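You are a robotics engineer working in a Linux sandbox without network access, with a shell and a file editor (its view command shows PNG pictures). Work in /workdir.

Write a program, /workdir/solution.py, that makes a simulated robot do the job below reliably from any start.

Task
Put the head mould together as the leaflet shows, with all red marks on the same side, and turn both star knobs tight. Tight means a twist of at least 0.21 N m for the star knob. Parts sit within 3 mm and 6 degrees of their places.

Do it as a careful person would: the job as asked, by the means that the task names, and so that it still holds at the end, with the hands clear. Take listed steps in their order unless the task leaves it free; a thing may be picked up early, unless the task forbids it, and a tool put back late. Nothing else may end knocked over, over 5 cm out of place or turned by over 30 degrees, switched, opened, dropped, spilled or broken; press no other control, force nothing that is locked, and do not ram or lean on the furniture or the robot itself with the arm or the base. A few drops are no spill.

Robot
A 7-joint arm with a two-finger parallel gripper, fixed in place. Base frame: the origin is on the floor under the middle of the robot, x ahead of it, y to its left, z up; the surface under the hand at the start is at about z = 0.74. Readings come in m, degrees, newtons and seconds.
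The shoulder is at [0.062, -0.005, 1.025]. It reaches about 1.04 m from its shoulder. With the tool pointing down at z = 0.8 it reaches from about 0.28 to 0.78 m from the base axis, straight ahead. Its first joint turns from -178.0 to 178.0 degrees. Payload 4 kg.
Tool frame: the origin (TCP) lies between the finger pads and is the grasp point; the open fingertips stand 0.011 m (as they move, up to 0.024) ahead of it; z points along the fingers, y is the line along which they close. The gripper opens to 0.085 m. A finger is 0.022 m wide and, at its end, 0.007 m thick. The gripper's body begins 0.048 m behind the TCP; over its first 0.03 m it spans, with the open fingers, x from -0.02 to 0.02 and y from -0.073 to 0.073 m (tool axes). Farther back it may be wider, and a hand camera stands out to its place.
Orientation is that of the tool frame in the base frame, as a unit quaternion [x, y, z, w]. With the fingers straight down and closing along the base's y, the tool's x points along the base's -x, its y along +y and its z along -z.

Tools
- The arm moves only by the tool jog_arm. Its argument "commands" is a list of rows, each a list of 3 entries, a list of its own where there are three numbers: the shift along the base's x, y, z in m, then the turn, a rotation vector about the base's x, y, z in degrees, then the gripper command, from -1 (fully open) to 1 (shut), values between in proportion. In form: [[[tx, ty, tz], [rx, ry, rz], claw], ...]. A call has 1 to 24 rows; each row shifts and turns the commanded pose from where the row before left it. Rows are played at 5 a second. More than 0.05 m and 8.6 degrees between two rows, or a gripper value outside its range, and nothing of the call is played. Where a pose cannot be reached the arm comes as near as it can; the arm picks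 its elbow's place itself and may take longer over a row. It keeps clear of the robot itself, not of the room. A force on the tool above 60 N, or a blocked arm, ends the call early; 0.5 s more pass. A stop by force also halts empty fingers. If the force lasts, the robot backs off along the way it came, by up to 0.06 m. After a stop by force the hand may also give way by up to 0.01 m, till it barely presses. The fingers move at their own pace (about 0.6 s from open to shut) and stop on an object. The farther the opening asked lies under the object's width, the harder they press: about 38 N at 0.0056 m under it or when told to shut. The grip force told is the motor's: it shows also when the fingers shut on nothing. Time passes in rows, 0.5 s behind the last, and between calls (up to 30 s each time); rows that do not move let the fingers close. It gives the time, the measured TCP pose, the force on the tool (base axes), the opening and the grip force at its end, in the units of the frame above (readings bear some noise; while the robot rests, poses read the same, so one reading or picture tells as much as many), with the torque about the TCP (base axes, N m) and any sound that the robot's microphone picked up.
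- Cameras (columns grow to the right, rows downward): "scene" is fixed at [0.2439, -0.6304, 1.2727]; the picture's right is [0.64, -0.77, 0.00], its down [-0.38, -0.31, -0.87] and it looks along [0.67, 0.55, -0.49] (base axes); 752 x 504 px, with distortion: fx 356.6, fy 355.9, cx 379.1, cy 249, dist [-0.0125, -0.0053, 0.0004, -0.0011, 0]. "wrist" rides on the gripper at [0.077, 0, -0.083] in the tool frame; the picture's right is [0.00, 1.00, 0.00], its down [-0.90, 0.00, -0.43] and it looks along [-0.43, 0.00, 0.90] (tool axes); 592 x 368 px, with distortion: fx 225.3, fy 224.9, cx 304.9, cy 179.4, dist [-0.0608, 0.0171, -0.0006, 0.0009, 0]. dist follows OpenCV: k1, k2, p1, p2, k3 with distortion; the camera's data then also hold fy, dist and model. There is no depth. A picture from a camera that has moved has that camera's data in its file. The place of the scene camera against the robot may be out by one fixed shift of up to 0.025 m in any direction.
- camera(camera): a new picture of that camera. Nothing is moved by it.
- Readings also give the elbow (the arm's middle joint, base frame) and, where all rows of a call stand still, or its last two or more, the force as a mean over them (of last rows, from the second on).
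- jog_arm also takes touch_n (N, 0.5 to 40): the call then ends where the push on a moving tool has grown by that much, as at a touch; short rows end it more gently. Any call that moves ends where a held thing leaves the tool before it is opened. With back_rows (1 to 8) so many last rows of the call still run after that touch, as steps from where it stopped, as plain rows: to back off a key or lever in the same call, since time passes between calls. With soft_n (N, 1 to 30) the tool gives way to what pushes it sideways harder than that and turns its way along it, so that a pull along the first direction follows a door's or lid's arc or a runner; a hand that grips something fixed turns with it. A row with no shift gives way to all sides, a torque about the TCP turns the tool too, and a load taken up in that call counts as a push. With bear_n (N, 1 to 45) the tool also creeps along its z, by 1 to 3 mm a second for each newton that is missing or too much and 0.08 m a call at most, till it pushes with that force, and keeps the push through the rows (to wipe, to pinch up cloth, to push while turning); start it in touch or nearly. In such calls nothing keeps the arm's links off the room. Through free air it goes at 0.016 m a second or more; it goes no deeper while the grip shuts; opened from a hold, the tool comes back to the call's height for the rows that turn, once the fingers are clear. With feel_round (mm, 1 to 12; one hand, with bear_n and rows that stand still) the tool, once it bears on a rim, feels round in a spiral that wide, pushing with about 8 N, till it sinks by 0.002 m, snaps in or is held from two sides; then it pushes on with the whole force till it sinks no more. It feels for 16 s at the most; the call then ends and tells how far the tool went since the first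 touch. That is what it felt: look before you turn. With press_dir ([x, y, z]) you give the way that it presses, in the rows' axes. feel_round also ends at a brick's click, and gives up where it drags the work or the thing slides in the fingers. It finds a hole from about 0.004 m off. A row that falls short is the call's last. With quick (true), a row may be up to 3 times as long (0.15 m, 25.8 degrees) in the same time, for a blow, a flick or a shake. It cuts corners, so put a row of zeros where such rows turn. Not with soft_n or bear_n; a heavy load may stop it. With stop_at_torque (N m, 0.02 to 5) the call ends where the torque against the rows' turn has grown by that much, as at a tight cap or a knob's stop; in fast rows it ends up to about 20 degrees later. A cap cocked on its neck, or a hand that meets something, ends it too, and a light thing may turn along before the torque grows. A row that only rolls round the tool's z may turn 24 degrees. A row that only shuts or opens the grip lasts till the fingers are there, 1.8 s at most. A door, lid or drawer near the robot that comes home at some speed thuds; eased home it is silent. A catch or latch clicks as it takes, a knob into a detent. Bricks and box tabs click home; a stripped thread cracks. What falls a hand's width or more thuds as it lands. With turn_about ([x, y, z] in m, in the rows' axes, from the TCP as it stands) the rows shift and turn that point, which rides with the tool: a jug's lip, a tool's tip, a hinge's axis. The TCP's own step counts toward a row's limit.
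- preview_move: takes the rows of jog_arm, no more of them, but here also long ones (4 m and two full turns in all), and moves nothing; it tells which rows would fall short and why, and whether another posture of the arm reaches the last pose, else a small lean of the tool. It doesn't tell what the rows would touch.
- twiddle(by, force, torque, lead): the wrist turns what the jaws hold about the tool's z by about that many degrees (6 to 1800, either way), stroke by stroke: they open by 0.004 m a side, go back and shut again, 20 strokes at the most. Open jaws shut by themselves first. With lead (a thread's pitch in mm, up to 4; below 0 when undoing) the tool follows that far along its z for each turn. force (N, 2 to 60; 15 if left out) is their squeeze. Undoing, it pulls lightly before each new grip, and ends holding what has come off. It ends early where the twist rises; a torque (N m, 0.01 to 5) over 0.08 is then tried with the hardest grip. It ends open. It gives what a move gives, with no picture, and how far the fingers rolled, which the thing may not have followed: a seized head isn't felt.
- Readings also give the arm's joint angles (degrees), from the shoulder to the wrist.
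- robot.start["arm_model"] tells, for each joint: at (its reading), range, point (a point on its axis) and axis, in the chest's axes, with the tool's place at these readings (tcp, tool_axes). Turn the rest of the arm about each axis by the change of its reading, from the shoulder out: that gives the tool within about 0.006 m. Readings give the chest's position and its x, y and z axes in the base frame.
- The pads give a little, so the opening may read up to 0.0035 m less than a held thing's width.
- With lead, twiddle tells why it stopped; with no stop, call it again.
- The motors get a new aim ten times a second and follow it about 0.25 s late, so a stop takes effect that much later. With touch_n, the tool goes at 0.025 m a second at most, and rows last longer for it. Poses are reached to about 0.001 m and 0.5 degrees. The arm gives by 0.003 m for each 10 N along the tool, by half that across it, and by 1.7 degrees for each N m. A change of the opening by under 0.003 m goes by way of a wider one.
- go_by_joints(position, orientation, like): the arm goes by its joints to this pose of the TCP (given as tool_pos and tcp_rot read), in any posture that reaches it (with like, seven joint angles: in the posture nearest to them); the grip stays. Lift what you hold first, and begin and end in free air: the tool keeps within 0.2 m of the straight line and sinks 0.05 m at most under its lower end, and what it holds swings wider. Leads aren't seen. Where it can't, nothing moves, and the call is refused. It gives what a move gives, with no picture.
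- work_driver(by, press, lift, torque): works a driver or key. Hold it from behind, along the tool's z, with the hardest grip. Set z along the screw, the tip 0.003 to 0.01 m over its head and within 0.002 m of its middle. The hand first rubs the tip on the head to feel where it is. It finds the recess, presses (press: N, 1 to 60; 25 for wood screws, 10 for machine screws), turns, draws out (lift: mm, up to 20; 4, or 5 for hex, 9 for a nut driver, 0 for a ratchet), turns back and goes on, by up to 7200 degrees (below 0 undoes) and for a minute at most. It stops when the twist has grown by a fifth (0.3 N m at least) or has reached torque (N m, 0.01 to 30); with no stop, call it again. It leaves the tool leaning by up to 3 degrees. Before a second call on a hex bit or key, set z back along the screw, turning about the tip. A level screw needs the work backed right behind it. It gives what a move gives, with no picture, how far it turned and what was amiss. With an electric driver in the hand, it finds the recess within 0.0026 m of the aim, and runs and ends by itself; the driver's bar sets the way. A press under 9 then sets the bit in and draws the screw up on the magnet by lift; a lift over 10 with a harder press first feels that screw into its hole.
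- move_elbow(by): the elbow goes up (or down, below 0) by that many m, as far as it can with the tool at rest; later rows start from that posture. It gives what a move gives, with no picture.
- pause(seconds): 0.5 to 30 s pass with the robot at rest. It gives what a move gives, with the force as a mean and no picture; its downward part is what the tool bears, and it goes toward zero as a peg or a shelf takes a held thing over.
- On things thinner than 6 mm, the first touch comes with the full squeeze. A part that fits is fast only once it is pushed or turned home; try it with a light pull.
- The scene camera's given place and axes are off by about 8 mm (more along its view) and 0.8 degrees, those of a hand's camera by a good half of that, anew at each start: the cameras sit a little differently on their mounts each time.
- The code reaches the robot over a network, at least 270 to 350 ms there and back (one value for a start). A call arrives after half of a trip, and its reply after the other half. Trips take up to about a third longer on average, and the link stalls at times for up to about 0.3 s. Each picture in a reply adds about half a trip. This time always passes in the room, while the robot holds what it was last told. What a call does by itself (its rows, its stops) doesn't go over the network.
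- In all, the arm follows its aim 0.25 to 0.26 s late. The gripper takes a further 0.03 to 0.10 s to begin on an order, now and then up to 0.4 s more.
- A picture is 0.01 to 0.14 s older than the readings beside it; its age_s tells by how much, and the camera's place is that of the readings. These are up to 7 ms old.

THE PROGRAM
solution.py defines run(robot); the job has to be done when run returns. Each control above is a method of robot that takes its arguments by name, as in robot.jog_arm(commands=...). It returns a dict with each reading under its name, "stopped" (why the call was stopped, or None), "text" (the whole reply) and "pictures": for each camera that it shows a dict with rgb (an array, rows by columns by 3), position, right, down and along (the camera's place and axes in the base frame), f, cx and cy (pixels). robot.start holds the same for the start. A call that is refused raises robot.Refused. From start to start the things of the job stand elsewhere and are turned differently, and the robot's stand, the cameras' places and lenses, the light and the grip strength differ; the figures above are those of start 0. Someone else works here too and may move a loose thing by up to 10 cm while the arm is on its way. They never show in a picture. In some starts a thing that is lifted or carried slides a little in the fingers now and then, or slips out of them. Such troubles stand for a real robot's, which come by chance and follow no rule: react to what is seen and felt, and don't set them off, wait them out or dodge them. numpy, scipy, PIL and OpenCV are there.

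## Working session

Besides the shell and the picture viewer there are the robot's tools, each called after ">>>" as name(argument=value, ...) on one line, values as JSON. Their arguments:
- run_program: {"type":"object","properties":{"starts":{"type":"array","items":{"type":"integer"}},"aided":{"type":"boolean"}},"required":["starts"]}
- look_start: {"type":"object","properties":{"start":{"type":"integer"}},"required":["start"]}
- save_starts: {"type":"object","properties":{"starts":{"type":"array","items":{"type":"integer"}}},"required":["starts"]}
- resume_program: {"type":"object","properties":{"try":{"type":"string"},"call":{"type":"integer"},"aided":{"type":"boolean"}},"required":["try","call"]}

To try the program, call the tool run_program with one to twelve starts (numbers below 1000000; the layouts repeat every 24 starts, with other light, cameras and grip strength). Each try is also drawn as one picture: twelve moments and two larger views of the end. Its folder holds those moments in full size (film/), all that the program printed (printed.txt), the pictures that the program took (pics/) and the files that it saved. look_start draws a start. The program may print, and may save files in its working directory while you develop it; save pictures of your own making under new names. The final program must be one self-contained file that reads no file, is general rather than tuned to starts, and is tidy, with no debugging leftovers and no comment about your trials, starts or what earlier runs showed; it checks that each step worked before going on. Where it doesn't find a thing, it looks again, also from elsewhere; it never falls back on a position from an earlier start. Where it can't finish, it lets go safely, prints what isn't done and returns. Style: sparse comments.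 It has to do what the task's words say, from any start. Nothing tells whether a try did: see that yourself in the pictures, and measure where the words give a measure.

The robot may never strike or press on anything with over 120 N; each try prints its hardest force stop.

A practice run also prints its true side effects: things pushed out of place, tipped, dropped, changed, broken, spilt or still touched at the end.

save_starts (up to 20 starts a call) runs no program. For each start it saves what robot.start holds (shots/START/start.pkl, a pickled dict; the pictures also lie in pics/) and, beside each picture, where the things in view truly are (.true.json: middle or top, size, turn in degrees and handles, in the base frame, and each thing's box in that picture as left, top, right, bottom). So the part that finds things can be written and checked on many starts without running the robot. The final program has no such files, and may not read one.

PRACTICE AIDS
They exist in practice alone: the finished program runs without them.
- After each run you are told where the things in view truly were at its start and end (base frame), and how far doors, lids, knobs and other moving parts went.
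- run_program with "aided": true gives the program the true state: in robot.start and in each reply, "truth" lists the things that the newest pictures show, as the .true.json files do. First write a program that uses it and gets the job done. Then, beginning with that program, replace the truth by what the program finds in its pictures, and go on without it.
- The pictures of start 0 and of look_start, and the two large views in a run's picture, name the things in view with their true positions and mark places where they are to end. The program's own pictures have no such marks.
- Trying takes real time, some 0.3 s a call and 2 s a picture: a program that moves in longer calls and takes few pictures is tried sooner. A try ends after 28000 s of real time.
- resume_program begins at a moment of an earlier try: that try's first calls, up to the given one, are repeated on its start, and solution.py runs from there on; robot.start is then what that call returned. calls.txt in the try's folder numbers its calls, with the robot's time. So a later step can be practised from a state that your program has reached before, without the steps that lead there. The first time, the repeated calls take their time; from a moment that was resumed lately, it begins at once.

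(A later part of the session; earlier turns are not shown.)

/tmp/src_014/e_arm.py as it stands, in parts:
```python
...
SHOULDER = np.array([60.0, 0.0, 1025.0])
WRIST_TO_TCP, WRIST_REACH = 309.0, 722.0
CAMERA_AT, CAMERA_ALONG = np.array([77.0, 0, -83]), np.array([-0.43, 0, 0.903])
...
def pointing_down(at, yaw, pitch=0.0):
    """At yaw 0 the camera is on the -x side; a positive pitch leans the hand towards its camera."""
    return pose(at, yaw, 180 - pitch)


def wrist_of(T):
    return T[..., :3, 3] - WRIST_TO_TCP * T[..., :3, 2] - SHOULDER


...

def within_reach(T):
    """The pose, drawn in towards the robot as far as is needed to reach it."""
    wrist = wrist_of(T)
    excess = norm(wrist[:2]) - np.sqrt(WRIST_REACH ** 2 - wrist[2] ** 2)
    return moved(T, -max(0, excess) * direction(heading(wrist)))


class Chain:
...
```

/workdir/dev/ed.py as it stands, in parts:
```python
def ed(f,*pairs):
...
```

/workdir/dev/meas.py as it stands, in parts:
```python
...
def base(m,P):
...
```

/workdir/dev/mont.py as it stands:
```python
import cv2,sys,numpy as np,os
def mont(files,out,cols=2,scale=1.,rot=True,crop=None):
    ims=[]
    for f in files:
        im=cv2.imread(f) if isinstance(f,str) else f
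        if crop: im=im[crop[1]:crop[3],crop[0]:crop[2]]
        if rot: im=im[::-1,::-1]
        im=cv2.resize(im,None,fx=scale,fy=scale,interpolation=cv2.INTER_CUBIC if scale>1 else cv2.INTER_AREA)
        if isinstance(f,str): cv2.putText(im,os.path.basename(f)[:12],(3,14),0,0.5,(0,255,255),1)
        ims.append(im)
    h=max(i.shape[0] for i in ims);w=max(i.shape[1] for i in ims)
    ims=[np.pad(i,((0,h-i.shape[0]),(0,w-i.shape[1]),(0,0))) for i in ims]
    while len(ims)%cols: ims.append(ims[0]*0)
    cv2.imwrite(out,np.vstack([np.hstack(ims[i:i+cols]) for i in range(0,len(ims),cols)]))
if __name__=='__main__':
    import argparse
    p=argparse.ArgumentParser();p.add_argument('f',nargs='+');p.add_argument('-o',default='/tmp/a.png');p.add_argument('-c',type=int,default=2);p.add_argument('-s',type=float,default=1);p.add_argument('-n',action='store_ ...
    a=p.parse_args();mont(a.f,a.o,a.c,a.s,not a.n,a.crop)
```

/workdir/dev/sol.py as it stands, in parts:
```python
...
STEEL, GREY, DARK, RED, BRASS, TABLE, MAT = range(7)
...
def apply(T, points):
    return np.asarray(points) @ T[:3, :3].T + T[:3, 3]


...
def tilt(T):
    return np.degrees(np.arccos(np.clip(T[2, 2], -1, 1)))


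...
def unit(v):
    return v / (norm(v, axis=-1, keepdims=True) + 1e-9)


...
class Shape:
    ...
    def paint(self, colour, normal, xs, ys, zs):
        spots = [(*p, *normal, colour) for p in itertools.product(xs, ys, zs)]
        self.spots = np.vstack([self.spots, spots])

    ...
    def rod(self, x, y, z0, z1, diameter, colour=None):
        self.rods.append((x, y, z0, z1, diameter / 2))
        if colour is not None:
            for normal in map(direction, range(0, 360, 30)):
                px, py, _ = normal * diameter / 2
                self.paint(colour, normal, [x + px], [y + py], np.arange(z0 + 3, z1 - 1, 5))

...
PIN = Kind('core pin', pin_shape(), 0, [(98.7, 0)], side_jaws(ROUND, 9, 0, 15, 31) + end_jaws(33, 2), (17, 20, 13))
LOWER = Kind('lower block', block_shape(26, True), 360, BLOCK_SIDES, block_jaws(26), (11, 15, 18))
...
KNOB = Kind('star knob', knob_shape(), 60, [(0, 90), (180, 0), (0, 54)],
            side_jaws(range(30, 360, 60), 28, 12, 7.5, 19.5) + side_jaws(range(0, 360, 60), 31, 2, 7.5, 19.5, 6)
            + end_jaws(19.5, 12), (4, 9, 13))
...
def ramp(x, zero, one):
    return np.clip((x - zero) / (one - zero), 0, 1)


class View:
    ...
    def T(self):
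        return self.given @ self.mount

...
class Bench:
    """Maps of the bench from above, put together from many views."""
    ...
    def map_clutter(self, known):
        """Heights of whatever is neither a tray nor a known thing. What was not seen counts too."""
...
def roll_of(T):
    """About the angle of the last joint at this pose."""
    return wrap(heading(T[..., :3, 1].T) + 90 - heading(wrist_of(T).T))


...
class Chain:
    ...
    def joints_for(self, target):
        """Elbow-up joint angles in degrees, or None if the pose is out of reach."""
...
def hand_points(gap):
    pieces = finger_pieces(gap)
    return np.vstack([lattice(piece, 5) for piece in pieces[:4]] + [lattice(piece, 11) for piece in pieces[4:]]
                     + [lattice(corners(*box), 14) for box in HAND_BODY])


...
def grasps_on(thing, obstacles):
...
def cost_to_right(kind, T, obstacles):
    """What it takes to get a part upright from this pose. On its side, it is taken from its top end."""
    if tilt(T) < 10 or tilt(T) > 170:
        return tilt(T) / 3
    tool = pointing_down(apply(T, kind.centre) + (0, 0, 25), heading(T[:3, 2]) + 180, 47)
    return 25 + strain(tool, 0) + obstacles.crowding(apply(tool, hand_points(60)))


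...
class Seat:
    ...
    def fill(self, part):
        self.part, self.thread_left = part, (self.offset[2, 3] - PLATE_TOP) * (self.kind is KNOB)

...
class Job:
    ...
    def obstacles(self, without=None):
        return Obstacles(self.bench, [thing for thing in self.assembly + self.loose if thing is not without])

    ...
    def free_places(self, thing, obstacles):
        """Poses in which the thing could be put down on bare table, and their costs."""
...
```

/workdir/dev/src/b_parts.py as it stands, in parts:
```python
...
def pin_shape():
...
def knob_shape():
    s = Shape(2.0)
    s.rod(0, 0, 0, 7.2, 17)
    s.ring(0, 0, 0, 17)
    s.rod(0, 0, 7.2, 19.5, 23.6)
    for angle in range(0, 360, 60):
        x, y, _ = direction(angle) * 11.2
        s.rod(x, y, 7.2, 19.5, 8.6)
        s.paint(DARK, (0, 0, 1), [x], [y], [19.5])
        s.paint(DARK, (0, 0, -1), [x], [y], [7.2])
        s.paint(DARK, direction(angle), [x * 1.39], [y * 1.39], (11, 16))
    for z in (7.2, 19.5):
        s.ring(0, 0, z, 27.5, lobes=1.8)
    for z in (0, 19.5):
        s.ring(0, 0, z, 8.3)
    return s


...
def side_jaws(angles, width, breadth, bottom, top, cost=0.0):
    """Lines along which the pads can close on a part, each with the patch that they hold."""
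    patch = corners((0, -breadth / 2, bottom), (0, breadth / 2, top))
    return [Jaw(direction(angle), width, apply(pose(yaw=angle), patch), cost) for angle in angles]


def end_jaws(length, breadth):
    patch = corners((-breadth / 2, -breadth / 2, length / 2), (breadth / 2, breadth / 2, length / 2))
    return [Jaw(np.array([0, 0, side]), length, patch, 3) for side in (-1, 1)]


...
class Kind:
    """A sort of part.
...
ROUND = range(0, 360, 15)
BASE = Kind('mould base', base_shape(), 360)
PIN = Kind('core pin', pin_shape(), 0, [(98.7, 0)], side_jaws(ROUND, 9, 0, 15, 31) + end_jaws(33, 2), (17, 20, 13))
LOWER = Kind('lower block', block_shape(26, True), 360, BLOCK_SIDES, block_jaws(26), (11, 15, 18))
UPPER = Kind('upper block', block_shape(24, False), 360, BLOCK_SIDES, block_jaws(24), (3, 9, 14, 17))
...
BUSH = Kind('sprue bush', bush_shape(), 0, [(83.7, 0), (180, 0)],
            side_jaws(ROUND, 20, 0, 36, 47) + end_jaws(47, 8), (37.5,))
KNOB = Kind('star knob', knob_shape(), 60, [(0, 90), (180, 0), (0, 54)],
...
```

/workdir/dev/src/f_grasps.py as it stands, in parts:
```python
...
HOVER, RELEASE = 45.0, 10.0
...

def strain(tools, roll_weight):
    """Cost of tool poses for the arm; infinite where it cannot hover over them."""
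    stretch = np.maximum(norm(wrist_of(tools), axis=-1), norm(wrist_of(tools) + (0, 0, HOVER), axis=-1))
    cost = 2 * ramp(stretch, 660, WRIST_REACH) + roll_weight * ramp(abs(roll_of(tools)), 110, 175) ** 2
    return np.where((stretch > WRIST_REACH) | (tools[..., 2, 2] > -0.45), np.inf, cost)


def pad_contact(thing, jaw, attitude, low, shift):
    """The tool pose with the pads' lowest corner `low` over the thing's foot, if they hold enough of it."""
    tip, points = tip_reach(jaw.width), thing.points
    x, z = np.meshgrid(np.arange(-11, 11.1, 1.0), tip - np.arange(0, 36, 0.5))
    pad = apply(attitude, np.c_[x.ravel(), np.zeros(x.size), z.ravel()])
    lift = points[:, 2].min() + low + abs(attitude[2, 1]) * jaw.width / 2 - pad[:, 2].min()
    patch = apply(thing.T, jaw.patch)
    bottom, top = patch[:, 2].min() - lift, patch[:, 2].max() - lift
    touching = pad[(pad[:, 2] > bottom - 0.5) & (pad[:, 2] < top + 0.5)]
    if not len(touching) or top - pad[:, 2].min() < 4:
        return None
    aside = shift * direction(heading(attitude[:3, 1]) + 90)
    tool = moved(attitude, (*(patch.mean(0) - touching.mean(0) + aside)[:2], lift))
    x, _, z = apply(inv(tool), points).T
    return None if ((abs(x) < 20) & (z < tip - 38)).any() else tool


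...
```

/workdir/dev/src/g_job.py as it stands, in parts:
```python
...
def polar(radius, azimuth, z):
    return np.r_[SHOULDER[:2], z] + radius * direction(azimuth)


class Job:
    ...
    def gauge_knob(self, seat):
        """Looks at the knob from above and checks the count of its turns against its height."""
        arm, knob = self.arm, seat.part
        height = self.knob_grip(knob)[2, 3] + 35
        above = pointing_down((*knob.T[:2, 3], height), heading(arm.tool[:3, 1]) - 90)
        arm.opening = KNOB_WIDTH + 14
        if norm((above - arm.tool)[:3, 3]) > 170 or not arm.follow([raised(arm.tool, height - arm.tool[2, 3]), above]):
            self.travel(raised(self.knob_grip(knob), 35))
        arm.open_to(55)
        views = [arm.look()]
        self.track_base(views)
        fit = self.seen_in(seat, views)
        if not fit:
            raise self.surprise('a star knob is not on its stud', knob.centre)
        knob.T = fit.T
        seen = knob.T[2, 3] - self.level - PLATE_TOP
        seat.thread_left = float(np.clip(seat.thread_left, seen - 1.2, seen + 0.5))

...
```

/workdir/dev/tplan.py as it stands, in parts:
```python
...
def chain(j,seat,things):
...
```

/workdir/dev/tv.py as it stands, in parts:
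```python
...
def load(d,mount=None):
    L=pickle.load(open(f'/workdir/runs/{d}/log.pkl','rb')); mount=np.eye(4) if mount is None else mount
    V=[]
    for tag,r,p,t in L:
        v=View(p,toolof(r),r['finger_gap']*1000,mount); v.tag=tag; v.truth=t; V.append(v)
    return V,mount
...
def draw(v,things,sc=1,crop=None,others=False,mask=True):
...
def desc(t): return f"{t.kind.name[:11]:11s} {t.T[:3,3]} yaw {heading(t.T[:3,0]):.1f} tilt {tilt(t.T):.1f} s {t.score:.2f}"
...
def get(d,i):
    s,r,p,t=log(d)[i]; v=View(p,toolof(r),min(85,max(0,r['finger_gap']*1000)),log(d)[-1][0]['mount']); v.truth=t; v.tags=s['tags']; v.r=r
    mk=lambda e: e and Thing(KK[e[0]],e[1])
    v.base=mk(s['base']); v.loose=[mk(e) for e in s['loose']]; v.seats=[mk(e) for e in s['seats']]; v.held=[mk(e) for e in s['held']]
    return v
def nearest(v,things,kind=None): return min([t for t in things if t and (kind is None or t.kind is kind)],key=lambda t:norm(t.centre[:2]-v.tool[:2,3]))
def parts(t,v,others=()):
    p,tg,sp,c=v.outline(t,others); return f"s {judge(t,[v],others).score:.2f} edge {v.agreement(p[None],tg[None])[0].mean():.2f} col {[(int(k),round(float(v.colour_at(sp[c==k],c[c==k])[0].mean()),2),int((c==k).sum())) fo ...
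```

```bash
cd /workdir; cat > dev/show.sh <<'EOF'
#!/bin/bash
awk '/choose/{print; getline; print; next} /^        [ a-z]/{next} {print}' /workdir/runs/$1/dbg.txt | grep -v "  hold \|  base True\|settle\|changed by as much\|survey\|choose\|   in \[" | sed 's/ hold \[.*//' | cut -c1-150
EOF
dev/show.sh 016_start0 | sed -n '/PICK clamp/,$p'; grep "turned\|knob" runs/016_start11/dbg.txt | tail -14 | cut -c1-110
```

```text
 461.4   567 #43 PICK clamp [779.9  29.4 739.7] y90.3 t0.0 s0.77 e0.81 w48 lean 1 roll -92 open 18 cost 3.0
 481.7   586 #45   picked gap 48.3
 504.3   621 #48   SEATED clamp [621.2  38.2 807.7] y84.6 t0.0 s0.89 e0.91 [-0.3  0.1 -0. ]
 504.3   623 #48 PICK sprue [ 531.2 -114.7  739.6] y-1.0 t0.0 s0.52 e0.63 w20 lean 0 roll 103 open 18 cost 0.0
 540.4   653 #50   picked gap 19.8
 570.9   694 #53   SEATED sprue [621.6  38.5 781.7] y84.5 t0.0 s0.76 e0.80 [ 0.2 -0.3 -0. ]
 570.9   699 #53 PICK star  [496.9  34.  739.9] y38.8 t0.0 s0.44 e0.56 w28 lean 0 roll -86 open 18 cost 0.0
 601.9   727 #55 SETBACK the fingers did not close on the star knob
            star  [443.5  89.5 740. ] y40.0 t0.0 s0.44 e0.60 ev45 
 667.9   888 #67 PICK star  [528.2 119.8 740.1] y8.3 t0.0 s0.48 e0.59 w28 lean 0 roll -66 open 18 cost 0.0
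 719.4   931 #69   picked gap 27.9
 746.3   981 #72   SEATED star  [613.7 -33.9 824.7] y130.2 t0.0 s0.51 e0.67 [0.2 0.3 0. ]
 749.6   986 #73   knob -73.0 gap 7.0 7.97 star  [614.1 -34.1 825.7] y130.1 t0.0 s0.51 e0.67
 814.8  1145 #73   turned 720 () False {'fingers rolled': 720.0, 'strokes': 6} []
 817.5  1149 #74   knob -73.0 gap 4.5 5.41 star  [613.8 -34.1 823.1] y130.5 t0.0 s0.51 e0.67
 882.8  1271 #74   turned 720 () False {'fingers rolled': 720.0, 'strokes': 6} []
 885.5  1276 #75   knob -73.0 gap 2.0 2.74 star  [614.1 -34.1 820.5] y129.8 t0.0 s0.51 e0.67
 933.7  1394 #75   turned 490 () False {'fingers rolled': 490.0, 'strokes': 4} []
 933.7  1395 #75 PICK star  [443.5  89.5 740. ] y40.0 t0.0 s0.44 e0.60 w28 lean 0 roll -93 open 18 cost 0.0
 960.4  1423 #77   picked gap 28.2
 980.7  1470 #80   SEATED star  [627.6 110.6 824.7] y100.5 t0.0 s0.58 e0.63 [-0.1  0.4  0. ]
 983.9  1475 #81   knob 73.0 gap 7.0 7.67 star  [627.9 110.6 825.4] y100.9 t0.0 s0.58 e0.63
1048.2  1662 #81   turned 720 () False {'fingers rolled': 720.0, 'strokes': 6} []
1050.9  1668 #82   knob 73.0 gap 4.5 5.32 star  [627.7 110.8 823.1] y102.6 t0.0 s0.58 e0.63
1117.0  1857 #82   turned 720 () False {'fingers rolled': 720.0, 'strokes': 6} []
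1119.7  1862 #83   knob 73.0 gap 2.51 3.71 star  [628.6 110.9 821.4] y103.4 t0.0 s0.58 e0.63
1180.1  2030 #83   turned 637 () False {'fingers rolled': 637.0, 'strokes': 5} []
1185.3  2037 #84   knob -73.0 gap 0.3 1.16 star  [614.  -34.  818.9] y120.4 t0.0 s0.51 e0.67
1202.1  2079 #84   turned 120 () False {'fingers rolled': 120.0, 'strokes': 2} []
1205.8  2084 #85   knob 73.0 gap 0.3 0.5 star  [628.4 111.  818.2] y125.2 t0.0 s0.58 e0.63
1223.4  2131 #85   turned 120 () False {'fingers rolled': 120.0, 'strokes': 2} []
1227.1  2136 #86   knob -73.0 gap -0.12 0.78 star  [613.8 -34.2 818.5] y120.6 t0.0 s0.51 e0.67
1244.4  2170 #86   turned 120 () False {'fingers rolled': 120.0, 'strokes': 2} []
1248.5  2176 #87   knob 73.0 gap -0.12 0.24 star  [628.5 111.1 818. ] y124.3 t0.0 s0.58 e0.63
1268.7  2208 #87   turned 120 () True {'fingers rolled': 0.0, 'strokes': 2} []
1272.6  2212 #88   knob -73.0 gap -0.53 0.11 star  [614.1 -33.8 817.8] y120.9 t0.0 s0.51 e0.67
1291.4  2247 #88   turned 120 () True {'fingers rolled': 19.0, 'strokes': 2} []
1295.1  2251 #89   knob 73.0 gap -0.12 0.52 star  [628.3 111.1 818.3] y124.6 t0.0 s0.58 e0.63
1312.8  2276 #89   turned 120 () True {'fingers rolled': 1.0, 'strokes': 2} []
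1314.3  2278 #89 END
1394.1  2362 #113   knob -73.0 gap 0.3 0.55 star  [ 334.4 -564.1  818.4] y53.0 t0.0 s0.51 e0.63
1416.7  2420 #113   turned 120 () False {'fingers rolled': 120.0, 'strokes': 2} []
1420.3  2425 #114   knob 73.0 gap 0.3 0.9 star  [ 431.2 -455.3  818.7] y54.0 t0.0 s0.50 e0.65
1453.2  2509 #114   turned 120 () False {'fingers rolled': 120.0, 'strokes': 3} []
1456.8  2514 #115   knob -73.0 gap -0.12 0.32 star  [ 334.6 -564.3  818.1] y53.2 t0.0 s0.51 e0.63
1477.7  2566 #115   turned 120 () False {'fingers rolled': 120.0, 'strokes': 2} []
1481.3  2573 #116   knob 73.0 gap -0.12 0.31 star  [ 431.1 -454.9  818.1] y54.4 t0.0 s0.50 e0.65
1508.9  2627 #116   turned 120 () False {'fingers rolled': 120.0, 'strokes': 3} []
1512.5  2631 #117   knob -73.0 gap -0.53 -0.13 star  [ 334.8 -564.4  817.7] y53.8 t0.0 s0.51 e0.63
1535.2  2671 #117   turned 120 () True {'fingers rolled': 17.0, 'strokes': 2} []
1538.8  2675 #118   knob 73.0 gap -0.53 0.66 star  [ 430.8 -455.   818.5] y52.6 t0.0 s0.50 e0.65
1561.5  2717 #118   turned 120 () True {'fingers rolled': 27.0, 'strokes': 2} []
1565.0  2722 #119   knob -73.0 gap -0.59 -0.28 star  [ 334.6 -564.1  817.5] y94.0 t0.0 s0.51 e0.63
1586.0  2759 #119   turned 120 () True {'fingers rolled': 0.0, 'strokes': 2} []
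```

```bash
cd /workdir; dev/show.sh 016_start16 | grep -v "put down\|SEATED\|slipped"| cut -c14-
```

```text
#13 PICK core  [ 617.9 -206.6  743.8] y0.2 t0.0 s0.47 e0.54 w9 lean 0 roll -100 open 18 cost 0.0
#15   picked gap 8.8
#15 DROP top core  [589.1  30.3 849. ] y0.3 t0.1 s1.00 e1.00
ore  [589.2  29.1 756.6] y-177.7 t74.1 s0.25 e0.31 ev6 
#28 PICK core  [589.2  29.1 756.6] y-177.7 t74.1 s0.25 e0.31 w9 lean 32 roll 32 open 6 cost 28.7
#30   picked gap 9.0
#31 PICK core  [465.1  92.8 749.2] y0.6 t98.7 s1.00 e1.00 w9 lean 40 roll 75 open 18 cost 6.0
#33   picked gap 8.8
#34 PICK core  [456.8 107.7 740. ] y40.0 t0.0 s1.00 e1.00 w9 lean 0 roll -95 open 18 cost 0.0
#36   picked gap 8.8
#39 PICK core  [765.9   4.5 739.7] y0.5 t0.0 s0.50 e0.58 w9 lean 8 roll -132 open 18 cost 1.6
#41   picked gap 8.9
#41 DROP rim core  [ 637.5 -144.9  796. ] y1.0 t0.3 s1.00 e1.00
ore  [ 664.2 -137.   748.3] y16.2 t97.1 s0.29 e0.36 ev13 
#54 PICK core  [ 664.2 -137.   748.3] y16.2 t97.1 s0.29 e0.36 w9 lean 0 roll 29 open 18 cost 5.1
#56 SETBACK the fingers did not close on the core pin
ore  [ 663.2 -133.4  748.2] y18.6 t97.6 s0.27 e0.32 ev11 
#69 PICK core  [ 663.2 -133.4  748.2] y18.6 t97.6 s0.27 e0.32 w9 lean 0 roll 32 open 18 cost 5.1
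#71 SETBACK the fingers did not close on the core pin
ore  [ 664.  -136.7  748.5] y16.5 t97.5 s0.28 e0.35 ev13 
#84 PICK core  [ 664.  -136.7  748.5] y16.5 t97.5 s0.28 e0.35 w9 lean 0 roll 29 open 18 cost 5.1
#86 SETBACK the fingers did not close on the core pin
ore  [ 664.1 -136.7  748.4] y14.9 t98.4 s0.28 e0.35 ev12 
#99 PICK core  [ 664.1 -136.7  748.4] y14.9 t98.4 s0.28 e0.35 w9 lean 0 roll 28 open 18 cost 5.1
#101 SETBACK the fingers did not close on the core pin
ore  [ 663.5 -134.5  748.1] y16.7 t98.3 s0.28 e0.34 ev13 
#114 PICK core  [ 663.5 -134.5  748.1] y16.7 t98.3 s0.28 e0.34 w9 lean 0 roll 30 open 18 cost 5.1
#116 SETBACK the fingers did not close on the core pin
#116 GIVE UP core pin
#125 PICK lower [615.6 265.5 744.1] y-79.2 t0.0 s0.62 e0.65 w46 lean 0 roll 75 open 18 cost 0.0
#127   picked gap 45.9
#127 DROP edge lower [643.8  41.4 805.9] y-79.3 t0.1 s1.00 e1.00
ower [639.4  40.8 754.7] y-87.8 t41.1 s0.52 e0.59 ev98 
#140 PICK lower [639.4  40.8 754.7] y-87.8 t41.1 s0.52 e0.59 w52 lean 8 roll -2 open 18 cost 2.2
#142   picked gap 51.9
#143 PICK lower [439.6 123.1 740. ] y0.0 t0.0 s1.00 e1.00 w46 lean 0 roll -18 open 18 cost 0.0
#145   picked gap 46.1
#148 PICK lower [611.7 349.2 744. ] y-95.0 t0.0 s0.65 e0.69 w46 lean 0 roll 53 open 18 cost 0.0
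#150   picked gap 46.0
#150 DROP edge lower [645.9  72.5 841.6] y-95.3 t0.5 s1.00 e1.00
ower [639.   72.1 754.6] y-89.2 t40.3 s0.53 e0.61 ev100 
#163 PICK lower [639.   72.1 754.6] y-89.2 t40.3 s0.53 e0.61 w52 lean 8 roll -6 open 18 cost 2.2
#165   picked gap 51.8
#166 PICK lower [438.5 123.  740. ] y0.0 t0.0 s1.00 e1.00 w46 lean 0 roll -18 open 18 cost 0.0
#168   picked gap 46.0
#171 PICK upper [465.2 246.9 740. ] y99.5 t0.0 s0.55 e0.61 w46 lean 0 roll 68 open 18 cost 0.0
#173   picked gap 46.1
#173 DROP rim upper [547.4 245.6 836.6] y99.7 t0.2 s1.00 e1.00
pper [491.7 228.1 764.1] y112.8 t179.5 s0.73 e0.78 ev205 
#186 PICK upper [491.7 228.1 764.1] y112.8 t179.5 s0.73 e0.78 w46 lean 32 roll 67 open 18 cost 4.2
#188   picked gap 46.0
#189 PICK upper [470.2 190.1 766. ] y-100.0 t90.0 s1.00 e1.00 w46 lean 32 roll 40 open 18 cost 6.7
#191   picked gap 45.9
#192 PICK upper [455.9 170.6 740. ] y140.0 t0.0 s1.00 e1.00 w46 lean 0 roll -63 open 18 cost 0.0
#194   picked gap 45.8
#197 PICK upper [704.6 304.7 744.2] y140.1 t0.0 s0.66 e0.71 w46 lean 8 roll -69 open 18 cost 2.6
#199   picked gap 46.1
#199 DROP table upper [715.7 311.4 827.3] y137.8 t24.5 s1.00 e1.00
pper [684.2 296.4 744.1] y148.9 t0.0 s0.68 e0.73 ev166 
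#212 PICK upper [684.2 296.4 744.1] y148.9 t0.0 s0.68 e0.73 w46 lean 8 roll -60 open 18 cost 1.0
#214   picked gap 46.3
#217 PICK clamp [692.4  54.8 739.8] y89.6 t0.0 s0.78 e0.82 w48 lean 0 roll -95 open 18 cost 0.0
#219   picked gap 48.1
#219 DROP edge clamp [631.3  74.7 849.4] y90.0 t0.2 s1.00 e1.00
lamp [642.9  72.9 753.5] y92.0 t34.2 s0.68 e0.73 ev199 
#232 PICK clamp [642.9  72.9 753.5] y92.0 t34.2 s0.68 e0.73 w48 lean 59 roll 104 open 18 cost 51.0
#234   picked gap 49.0
#235 PICK clamp [391.3 173.4 740. ] y100.0 t0.0 s1.00 e1.00 w48 lean 0 roll -108 open 18 cost 0.0
#237   picked gap 47.9
#240 PICK sprue [497.2  37.5 739.7] y-6.5 t0.0 s0.52 e0.62 w20 lean 0 roll 79 open 18 cost 0.0
#242   picked gap 20.1
#242 DROP top sprue [599.7  18.9 837.7] y-6.5 t0.0 s1.00 e1.00
prue [600.5  19.7 818.2] y-63.0 t0.8 s0.51 e0.65 ev27 
#255 PICK sprue [600.5  19.7 818.2] y-63.0 t0.8 s0.51 e0.65 w20 lean 0 roll 25 open 18 cost 0.0
#257   picked gap 19.9
#260 PICK star  [487.5 -86.2 739.9] y16.3 t0.0 s0.43 e0.53 w28 lean 0 roll -92 open 18 cost 0.0
#262   picked gap 28.1
#262 DROP edge star  [531.9  42.1 846.4] y15.4 t0.2 s1.00 e1.00
tar  [377.5 318.7 753.9] y-101.3 t89.7 s0.19 e0.39 ev1 
#275 PICK star  [ 678.  -239.1  740.3] y8.5 t0.0 s0.43 e0.47 w28 lean 8 roll 32 open 11 cost 2.3
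#277   picked gap 27.9
#280 SETBACK no star knob was found that the hand can take
tar  [377.5 318.9 754. ] y-101.2 t89.8 s0.29 e0.41 ev28 
#289 PICK star  [377.5 318.9 754. ] y-101.2 t89.8 s0.29 e0.41 w28 lean 43 roll 97 open 6 cost 13.7
#291   picked gap 28.6
#291 DROP edge star  [545.6  69.9 853.5] y-99.9 t90.1 s1.00 e1.00
tar  [459.3  65.5 740. ] y18.1 t0.0 s0.47 e0.56 ev50 
#304 PICK star  [459.3  65.5 740. ] y18.1 t0.0 s0.47 e0.56 w28 lean 0 roll -51 open 18 cost 0.0
#306   picked gap 27.9
#309 END
```

```bash
cd /workdir; dev/show.sh 016_start21 | grep -v "put down\|SEATED\|slipped\|picked"| cut -c14-; grep -A8 "#54 PICK" runs/016_start16/dbg.txt | cut -c1-170;  grep -A4 "#53 PICK" runs/016_start0/dbg.txt | cut -c1-170
```

```text
#13 PICK core  [526.9 -30.2 739.3] y0.1 t0.0 s0.56 e0.63 w9 lean 0 roll 94 open 18 cost 0.0
#15 DROP top core  [489.2  99.4 849. ] y-0.0 t0.0 s1.00 e1.00
ore  [489.6  99.8 757.7] y-12.2 t0.4 s0.59 e0.67 ev34 
#27 PICK core  [489.6  99.8 757.7] y-12.2 t0.4 s0.59 e0.67 w9 lean 0 roll -25 open 18 cost 0.0
#32 PICK core  [721.  -10.5 739.6] y0.3 t0.0 s0.52 e0.58 w9 lean 0 roll 91 open 18 cost 0.3
#34 DROP edge core  [441.9  25.2 806.4] y0.2 t0.0 s1.00 e1.00
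ore  [450.2   7.7 739.5] y-0.1 t0.0 s0.59 e0.64 ev66 
#47 PICK core  [450.2   7.7 739.5] y-0.1 t0.0 s0.59 e0.64 w9 lean 0 roll 104 open 18 cost 0.0
#52 PICK lower [493.7 281.8 743.7] y-70.8 t0.0 s0.56 e0.61 w46 lean 0 roll 76 open 18 cost 0.0
#54 DROP edge lower [463.4  24.  826.3] y-70.8 t0.1 s1.00 e1.00
ower [521.5  28.5 762.9] y-138.9 t89.6 s0.49 e0.55 ev105 
#67 PICK lower [521.5  28.5 762.9] y-138.9 t89.6 s0.49 e0.55 w52 lean 32 roll -38 open 18 cost 7.6
#70 PICK lower [477.1 364.2 743.5] y-87.0 t0.0 s0.60 e0.65 w46 lean 0 roll 52 open 18 cost 0.0
#75 PICK lower [549.1 -32.2 739.5] y-60.0 t0.0 s1.00 e1.00 w46 lean 0 roll 124 open 18 cost 0.1
#77 SETBACK the lower block is not where it was
ower [500.2 -55.7 739.7] y-62.0 t0.0 s0.60 e0.65 ev179 
#89 PICK lower [500.2 -55.7 739.7] y-62.0 t0.0 s0.60 e0.65 w46 lean 0 roll 125 open 18 cost 0.1
#91 DROP edge lower [413.9  24.  834.9] y-61.9 t0.5 s1.00 e1.00
ower [437.  -26.5 765.8] y-37.2 t89.5 s0.54 e0.58 ev125 
#108 PICK lower [437.  -26.5 765.8] y-37.2 t89.5 s0.54 e0.58 w46 lean 0 roll -43 open 18 cost 0.7
#111 PICK lower [467.4 -47.1 765.5] y0.0 t90.0 s1.00 e1.00 w46 lean 0 roll 7 open 18 cost 0.7
#114 PICK lower [469.8 -48.2 765.5] y0.0 t90.0 s1.00 e1.00 w46 lean 0 roll 7 open 18 cost 0.7
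#117 PICK lower [468.  -49.3 765.5] y0.0 t90.0 s1.00 e1.00 w46 lean 0 roll 7 open 18 cost 0.7
#120 GIVE UP lower block
lamp [700.9 110.1 739.5] y93.6 t0.0 s0.74 e0.79 ev279 
#129 PICK upper [666.5 317.4 739.4] y64.4 t0.0 s0.65 e0.69 w46 lean 8 roll -141 open 18 cost 2.4
#131 DROP top upper [441.8  90.7 811.7] y63.9 t0.2 s1.00 e1.00
pper [427.4  72.6 771.6] y37.9 t23.4 s0.64 e0.69 ev87 
#143 PICK upper [427.4  72.6 771.6] y37.9 t23.4 s0.64 e0.69 w46 lean 12 roll -168 open 18 cost 2.3
#145   stop ['jog'] stopped in row 9: the held thing left the tool; the commande [432.2  77.6 884.9] [0.7, -0.1, 0.9] gap 0.0 
pper [424.1  94.1 787.9] y63.9 t84.5 s0.65 e0.70 ev94 
#158 PICK upper [424.1  94.1 787.9] y63.9 t84.5 s0.65 e0.70 w24 lean 0 roll 48 open 11 cost 4.1
#161 PICK upper [357.7 211.4 762.5] y0.0 t90.0 s1.00 e1.00 w52 lean 32 roll 37 open 18 cost 7.0
#164 PICK upper [340.6 272.1 739.5] y40.0 t0.0 s1.00 e1.00 w46 lean 0 roll 176 open 18 cost 2.0
#169 PICK clamp [700.8 110.3 739.7] y93.5 t0.0 s0.77 e0.81 w48 lean 8 roll -100 open 18 cost 1.0
#171 DROP rim clamp [624.1 248.4 789.9] y93.3 t0.2 s1.00 e1.00
lamp [624.1 248.1 756.3] y93.1 t0.2 s0.76 e0.81 ev290 
#184 PICK clamp [624.1 248.1 756.3] y93.1 t0.2 s0.76 e0.81 w48 lean 0 roll 69 open 18 cost 0.0
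#189 PICK sprue [640.7  78.2 739.2] y-2.7 t0.0 s0.46 e0.58 w20 lean 0 roll 80 open 18 cost 0.0
#191 DROP edge sprue [516.7  39.1 838.6] y-3.0 t0.0 s1.00 e1.00
prue [516.2  39.5 739.5] y-1.1 t0.0 s0.52 e0.67 ev39 
#203 PICK sprue [516.2  39.5 739.5] y-1.1 t0.0 s0.52 e0.67 w20 lean 8 roll 104 open 18 cost 0.6
#205   stop ['jog'] stopped in row 8: the held thing left the tool; the commande [494.   52.  901.6] [0.2, -0.4, -0.5] gap 0.1 
prue [504.4  39.6 746.1] y-156.2 t83.9 s0.39 e0.46 ev35 
#218 PICK sprue [504.4  39.6 746.1] y-156.2 t83.9 s0.39 e0.46 w47 lean 0 roll -69 open 11 cost 14.5
#221 PICK sprue [625.3  68.7 745.5] y-80.0 t83.7 s1.00 e1.00 w20 lean 24 roll -70 open 18 cost 2.6
#223 SETBACK the sprue bush is not where it was
prue [621.6  69.2 746. ] y-82.7 t84.3 s0.36 e0.42 ev37 
#240 PICK sprue [621.6  69.2 746. ] y-82.7 t84.3 s0.36 e0.42 w20 lean 24 roll -73 open 18 cost 2.6
#243 PICK sprue [628.8  47.5 739.5] y40.0 t0.0 s1.00 e1.00 w20 lean 0 roll -100 open 18 cost 0.0
#248 PICK star  [ 509.1 -246.6  743.7] y19.9 t0.0 s0.35 e0.52 w28 lean 0 roll -71 open 18 cost 0.0
#250 DROP edge star  [454.7 122.3 847.9] y19.3 t0.1 s1.00 e1.00
tar  [454.8 120.2 767.3] y78.2 t8.7 s0.37 e0.45 ev18 
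#262 PICK star  [454.8 120.2 767.3] y78.2 t8.7 s0.37 e0.45 w31 lean 8 roll -96 open 18 cost 11.1
#273 PICK star  [ 728.3 -207.7  739.8] y25.2 t0.0 s0.45 e0.50 w28 lean 8 roll -19 open 18 cost 0.7
#275 DROP table star  [ 740.7 -210.1  807.1] y26.2 t27.3 s1.00 e1.00
tar  [ 733.5 -155.6  759.5] y-162.4 t179.3 s0.25 e0.60 ev16 
#288 PICK star  [ 733.5 -155.6  759.5] y-162.4 t179.3 s0.25 e0.60 w31 lean 32 roll -105 open 18 cost 12.7
#291 PICK star  [576.3 -42.  753.5] y-20.0 t90.0 s1.00 e1.00 w31 lean 32 roll 57 open 18 cost 12.7
#294 PICK star  [581.5 -64.9 739.5] y-80.0 t0.0 s1.00 e1.00 w28 lean 0 roll 47 open 18 cost 0.0
#299 END
 486.7   665 #54 PICK core  [ 664.2 -137.   748.3] y16.2 t97.1 s0.29 e0.36 w9 lean 0 roll 29 open 18 cost 5.1
 536.8   700 #56 SETBACK the fingers did not close on the core pin
 612.3   869 #69   choose 
            core  [ 663.2 -133.4  748.2] y18.6 t97.6 s0.27 e0.32 ev11 
            core  [ 662.5 -133.7  747.3] y20.3 t93.0 s0.27 e0.33 ev8 
            core  [ 662.5 -133.7  747.1] y23.8 t93.0 s0.26 e0.33 ev8 
            core  [ 662.4 -133.7  747.2] y19.2 t92.7 s0.26 e0.33 ev8
 612.3   871 #69 survey mould [583.8  59.6 740. ] y-87.5 t0.0 s0.68 e0.71 mount [ 1.1  2.1 -1.7] 
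        clamp [691.7  54.7 739.9] y89.9 t0.0 s0.77 e0.82 
 570.9   699 #53 PICK star  [496.9  34.  739.9] y38.8 t0.0 s0.44 e0.56 w28 lean 0 roll -86 open 18 cost 0.0
 601.9   727 #55 SETBACK the fingers did not close on the star knob
 667.9   804 #67   base True [-0.4 -0.4] 0.01 0.65
 667.9   883 #67   choose 
            star  [443.5  89.5 740. ] y40.0 t0.0 s0.44 e0.60 ev45 
```

```bash
cd /workdir/dev; cat > /tmp/t6.py <<'EOF'
from tv import *
d='016_start16'; V=[get(d,i) for i in (42,43,44,56)]
t=nearest(V[-1],V[-1].loose,PIN)
ims=[draw(v,[t],3,45,mask=False) for v in V]
print([round(get(d,i).r['finger_gap']*1000,1) for i in (56,57)])
S=pickle.load(open(f'/workdir/runs/{d}/jogs.pkl','rb'))
print([(round(g,1),a[:3,3].round()) for tag,sh,tu,b,a,g in S if tag==['pick'] and not sh.any() and norm(a[:3,3]-(645,-140,765))<25][:4])
d='016_start21'; V=[get(d,i) for i in (276,277,278,290)]
t=nearest(V[-1],V[-1].loose,KNOB)
ims+=[draw(v,[t],3,45,mask=False) for v in V]
for v in V: print(parts(t,v))
cv2.imwrite('/tmp/a.png',np.vstack([np.hstack(ims[:4]),np.hstack(ims[4:])]))
class R: start=pickle.load(open('/workdir/shots/21/start.pkl','rb'))
V=[get(d,i) for i in range(92,109)]; v=get(d,112)
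j=Job(R); j.base=v.base; j.level=j.base.T[2,3]; j.loose=v.loose
for s,p in zip(j.seats,v.seats): s.fill(p)
j.bench=Bench(V,j.base); j.bench.map_clutter(j.assembly+get(d,109).loose)
t=nearest(v,v.loose,LOWER); print(desc(t),t.T[:3,2]); ob=j.obstacles(t); G=grasps_on(t,ob)
print(cost_to_right(LOWER,t.T,ob))
for g in [g for g in G if g.hold[2,2]<-0.45][:8]: print(g.width,round(180-tilt(g.tool)),g.hold[:3,3],round(g.cost,1),round(roll_of(g.tool)),j.arm.chain.joints_for(g.tool), apply(g.hold,hand_points(56))[:,2].min())
goals,costs=j.free_places(t,ob); print(np.unique(costs.round(1))[:12])
EOF
./py /tmp/t6.py
```

```text
[26.9, 85.0]
[(15.4, array([ 647., -142.,  764.])), (15.4, array([ 647., -142.,  764.])), (27.2, array([ 647., -142.,  764.])), (15.4, array([ 646., -140.,  764.]))]
s 0.35 edge 0.68 col [(2, 0.6, 5)]
s 0.30 edge 0.65 col [(2, 0.57, 7)]
s 0.21 edge 0.81 col [(2, 0.32, 4)]
s 0.40 edge 0.65 col [(2, 0.87, 8)]
lower block [467.44 -47.09 765.48] yaw 0.0 tilt 90.0 s 1.00 [-1.  0.  0.]
25.0
46 32 [15.9   0.   15.08] 4.9 12 None -38.35250513985054
46 32 [19.9   0.   15.71] 5.6 12 None -37.72677282315269
46 32 [27.9   0.   17.74] 6.3 12 None -35.697888080881775
46 32 [15.9  -0.   15.08] 6.5 -168 None -4.591071584662529
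46 32 [ 9.9   0.   23.55] 6.7 12 None -29.883707946547055
46 40 [15.39  0.   15.54] 6.7 14 None -20.90781191621935
46 32 [35.9   0.   18.98] 7.0 12 None -34.457587299766864
46 32 [19.9  -0.   15.71] 7.2 -168 None -3.96533926796468
[ 1.   1.3  2.   2.1 26.  26.3 26.6 26.9 27.  27.1 27.3 27.4]
```

View /tmp/a.png

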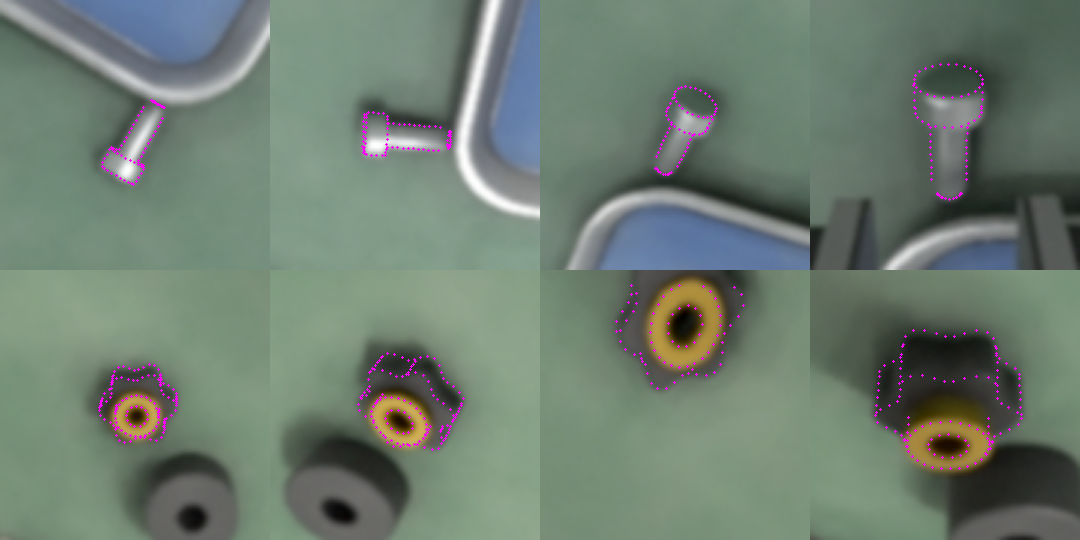

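```bash
cd /workdir/dev; python3 - <<'EOF'
from ed import ed
ed('src/b_parts.py',
"    s.rod(0, 0, 0, 7.2, 17)\n","    s.rod(0, 0, 0, 7.2, 17)\n    s.paint(BRASS, (0, 0, -1), (-4.4, 4.4), (-4.4, 4.4), [0])\n",
"        s.paint(DARK, (0, 0, -1), [x], [y], [7.2])\n","",
"PIN = Kind('core pin', pin_shape(), 0, [(98.7, 0)], side_jaws(ROUND, 9, 0, 15, 31) + end_jaws(33, 2), (17, 20, 13))",
"PIN = Kind('core pin', pin_shape(), 0, [(98.7, 0)],\n           side_jaws(ROUND, 9, 0, 15, 31) + side_jaws(ROUND, 16, 0, 0, 8, 3) + end_jaws(33, 2), (17, 20, 13))",
"side_jaws(ROUND, 20, 0, 36, 47) + end_jaws(47, 8)","side_jaws(ROUND, 20, 0, 36, 47) + side_jaws(ROUND, 12, 0, 4, 28, 3) + end_jaws(47, 8)")
ed('src/f_grasps.py',
"    return None if ((abs(x) < 20) & (z < tip - 38)).any() else tool\n",
'''    wider = abs((thing.kind.points - jaw.patch[0]) @ jaw.along) > jaw.width / 2 + 1.5
    in_the_way = (abs(x) < 20) & (z < tip - 38) | wider & (abs(x) < 12.5) & (z < tip + 1.5)
    return None if in_the_way.any() else tool
''',
("def strain(","def pad_contact"),'''def strain(tools, roll_weight):
    """Cost of tool poses for the arm; infinite where it cannot hover over them."""
    wrist = wrist_of(tools)
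    stretch = np.maximum(norm(wrist, axis=-1), norm(wrist + (0, 0, HOVER), axis=-1))
    cost = 2 * ramp(stretch, 660, WRIST_REACH) + roll_weight * ramp(abs(roll_of(tools)), 110, 175) ** 2
    cramped = (norm(wrist[..., :2], axis=-1) < WRIST_NEAREST) | (wrist_bend(tools) > 108)
    return np.where((stretch > WRIST_REACH) | cramped | (tools[..., 2, 2] > -0.45), np.inf, cost)


''')
ed('src/e_arm.py',"WRIST_TO_TCP, WRIST_REACH = 309.0, 722.0","UPPER_ARM, FOREARM, WRIST_TO_TCP = 421.0, 314.0, 309.0\nWRIST_NEAREST, WRIST_REACH = 265.0, 722.0",
"def within_reach",'''def wrist_bend(T):
    """The angle between forearm and tool with the elbow up."""
    stretch, along = norm(wrist_of(T), axis=-1, keepdims=True), unit(wrist_of(T))
    cosine = ((stretch ** 2 + FOREARM ** 2 - UPPER_ARM ** 2) / (2 * stretch * FOREARM)).clip(-1, 1)
    forearm = along * cosine - unit((0, 0, 1) - along * along[..., 2:]) * np.sqrt(1 - cosine ** 2)
    return np.degrees(np.arccos((forearm * T[..., :3, 2]).sum(-1).clip(-1, 1)))


def within_reach''')
ed('src/g_job.py',"seen - 1.2, seen + 0.5","seen - 1.8, seen + 0.6")
EOF
cat > /tmp/t9.py <<'EOF'
from tv import *
c=Chain(pickle.load(open('/workdir/shots/21/start.pkl','rb'))); print(np.degrees(c.limits).round().tolist())
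rng=np.random.default_rng(0); import collections; n=collections.Counter()
for i in range(700):
    T=pointing_down(polar(rng.uniform(200,780),rng.uniform(-30,30),765),rng.uniform(0,360),rng.uniform(-62,62))
    a=np.isfinite(strain(T,0)); q=c.joints_for(T); n[bool(a),q is not None]+=1
    if a and q is None and n[True,False]<12: print('bad',round(norm(wrist_of(T)[:2])),round(wrist_bend(T)),round(roll_of(T)),round(180-tilt(T)))
    if not a and q is not None and n[False,True]<12: print('miss',round(norm(wrist_of(T)[:2])),round(wrist_bend(T)),q.round())
print(n)
EOF
./py /tmp/t9.py
```

```text
[[-175.0, 175.0], [-126.0, 126.0], [-175.0, 175.0], [2.0, 145.0], [-175.0, 175.0], [-117.0, 117.0], [-175.0, 175.0]]
miss 729 77 [ 18.  81.   0.  13.   4.  77. -24.]
miss 732 94 [ -1.  85.  -0.  11. -31.  94. -72.]
miss 262 21 [ -0.  45. -46. 140.  65.  46. -24.]
miss 738 97 [-34.  84.  11.   8. -27.  93. -74.]
miss 263 46 [-69.  62.  -0. 138. -58.  46.  20.]
miss 731 90 [28. 82.  0. 10.  0. 90. 10.]
miss 720 81 [-3. 77.  0. 22. -2. 81. 95.]
miss 730 111 [ -7.  85.   2.  14.  20. 111.  37.]
miss 734 95 [  9.  90.   3.   8. -49.  92. 103.]
miss 734 83 [-18.  87.   1.   8. -36.  83. -92.]
miss 258 65 [-43.  62.  -0. 139.  67. -65.  23.]
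Counter({(True, True): 495, (False, False): 175, (False, True): 30})
```

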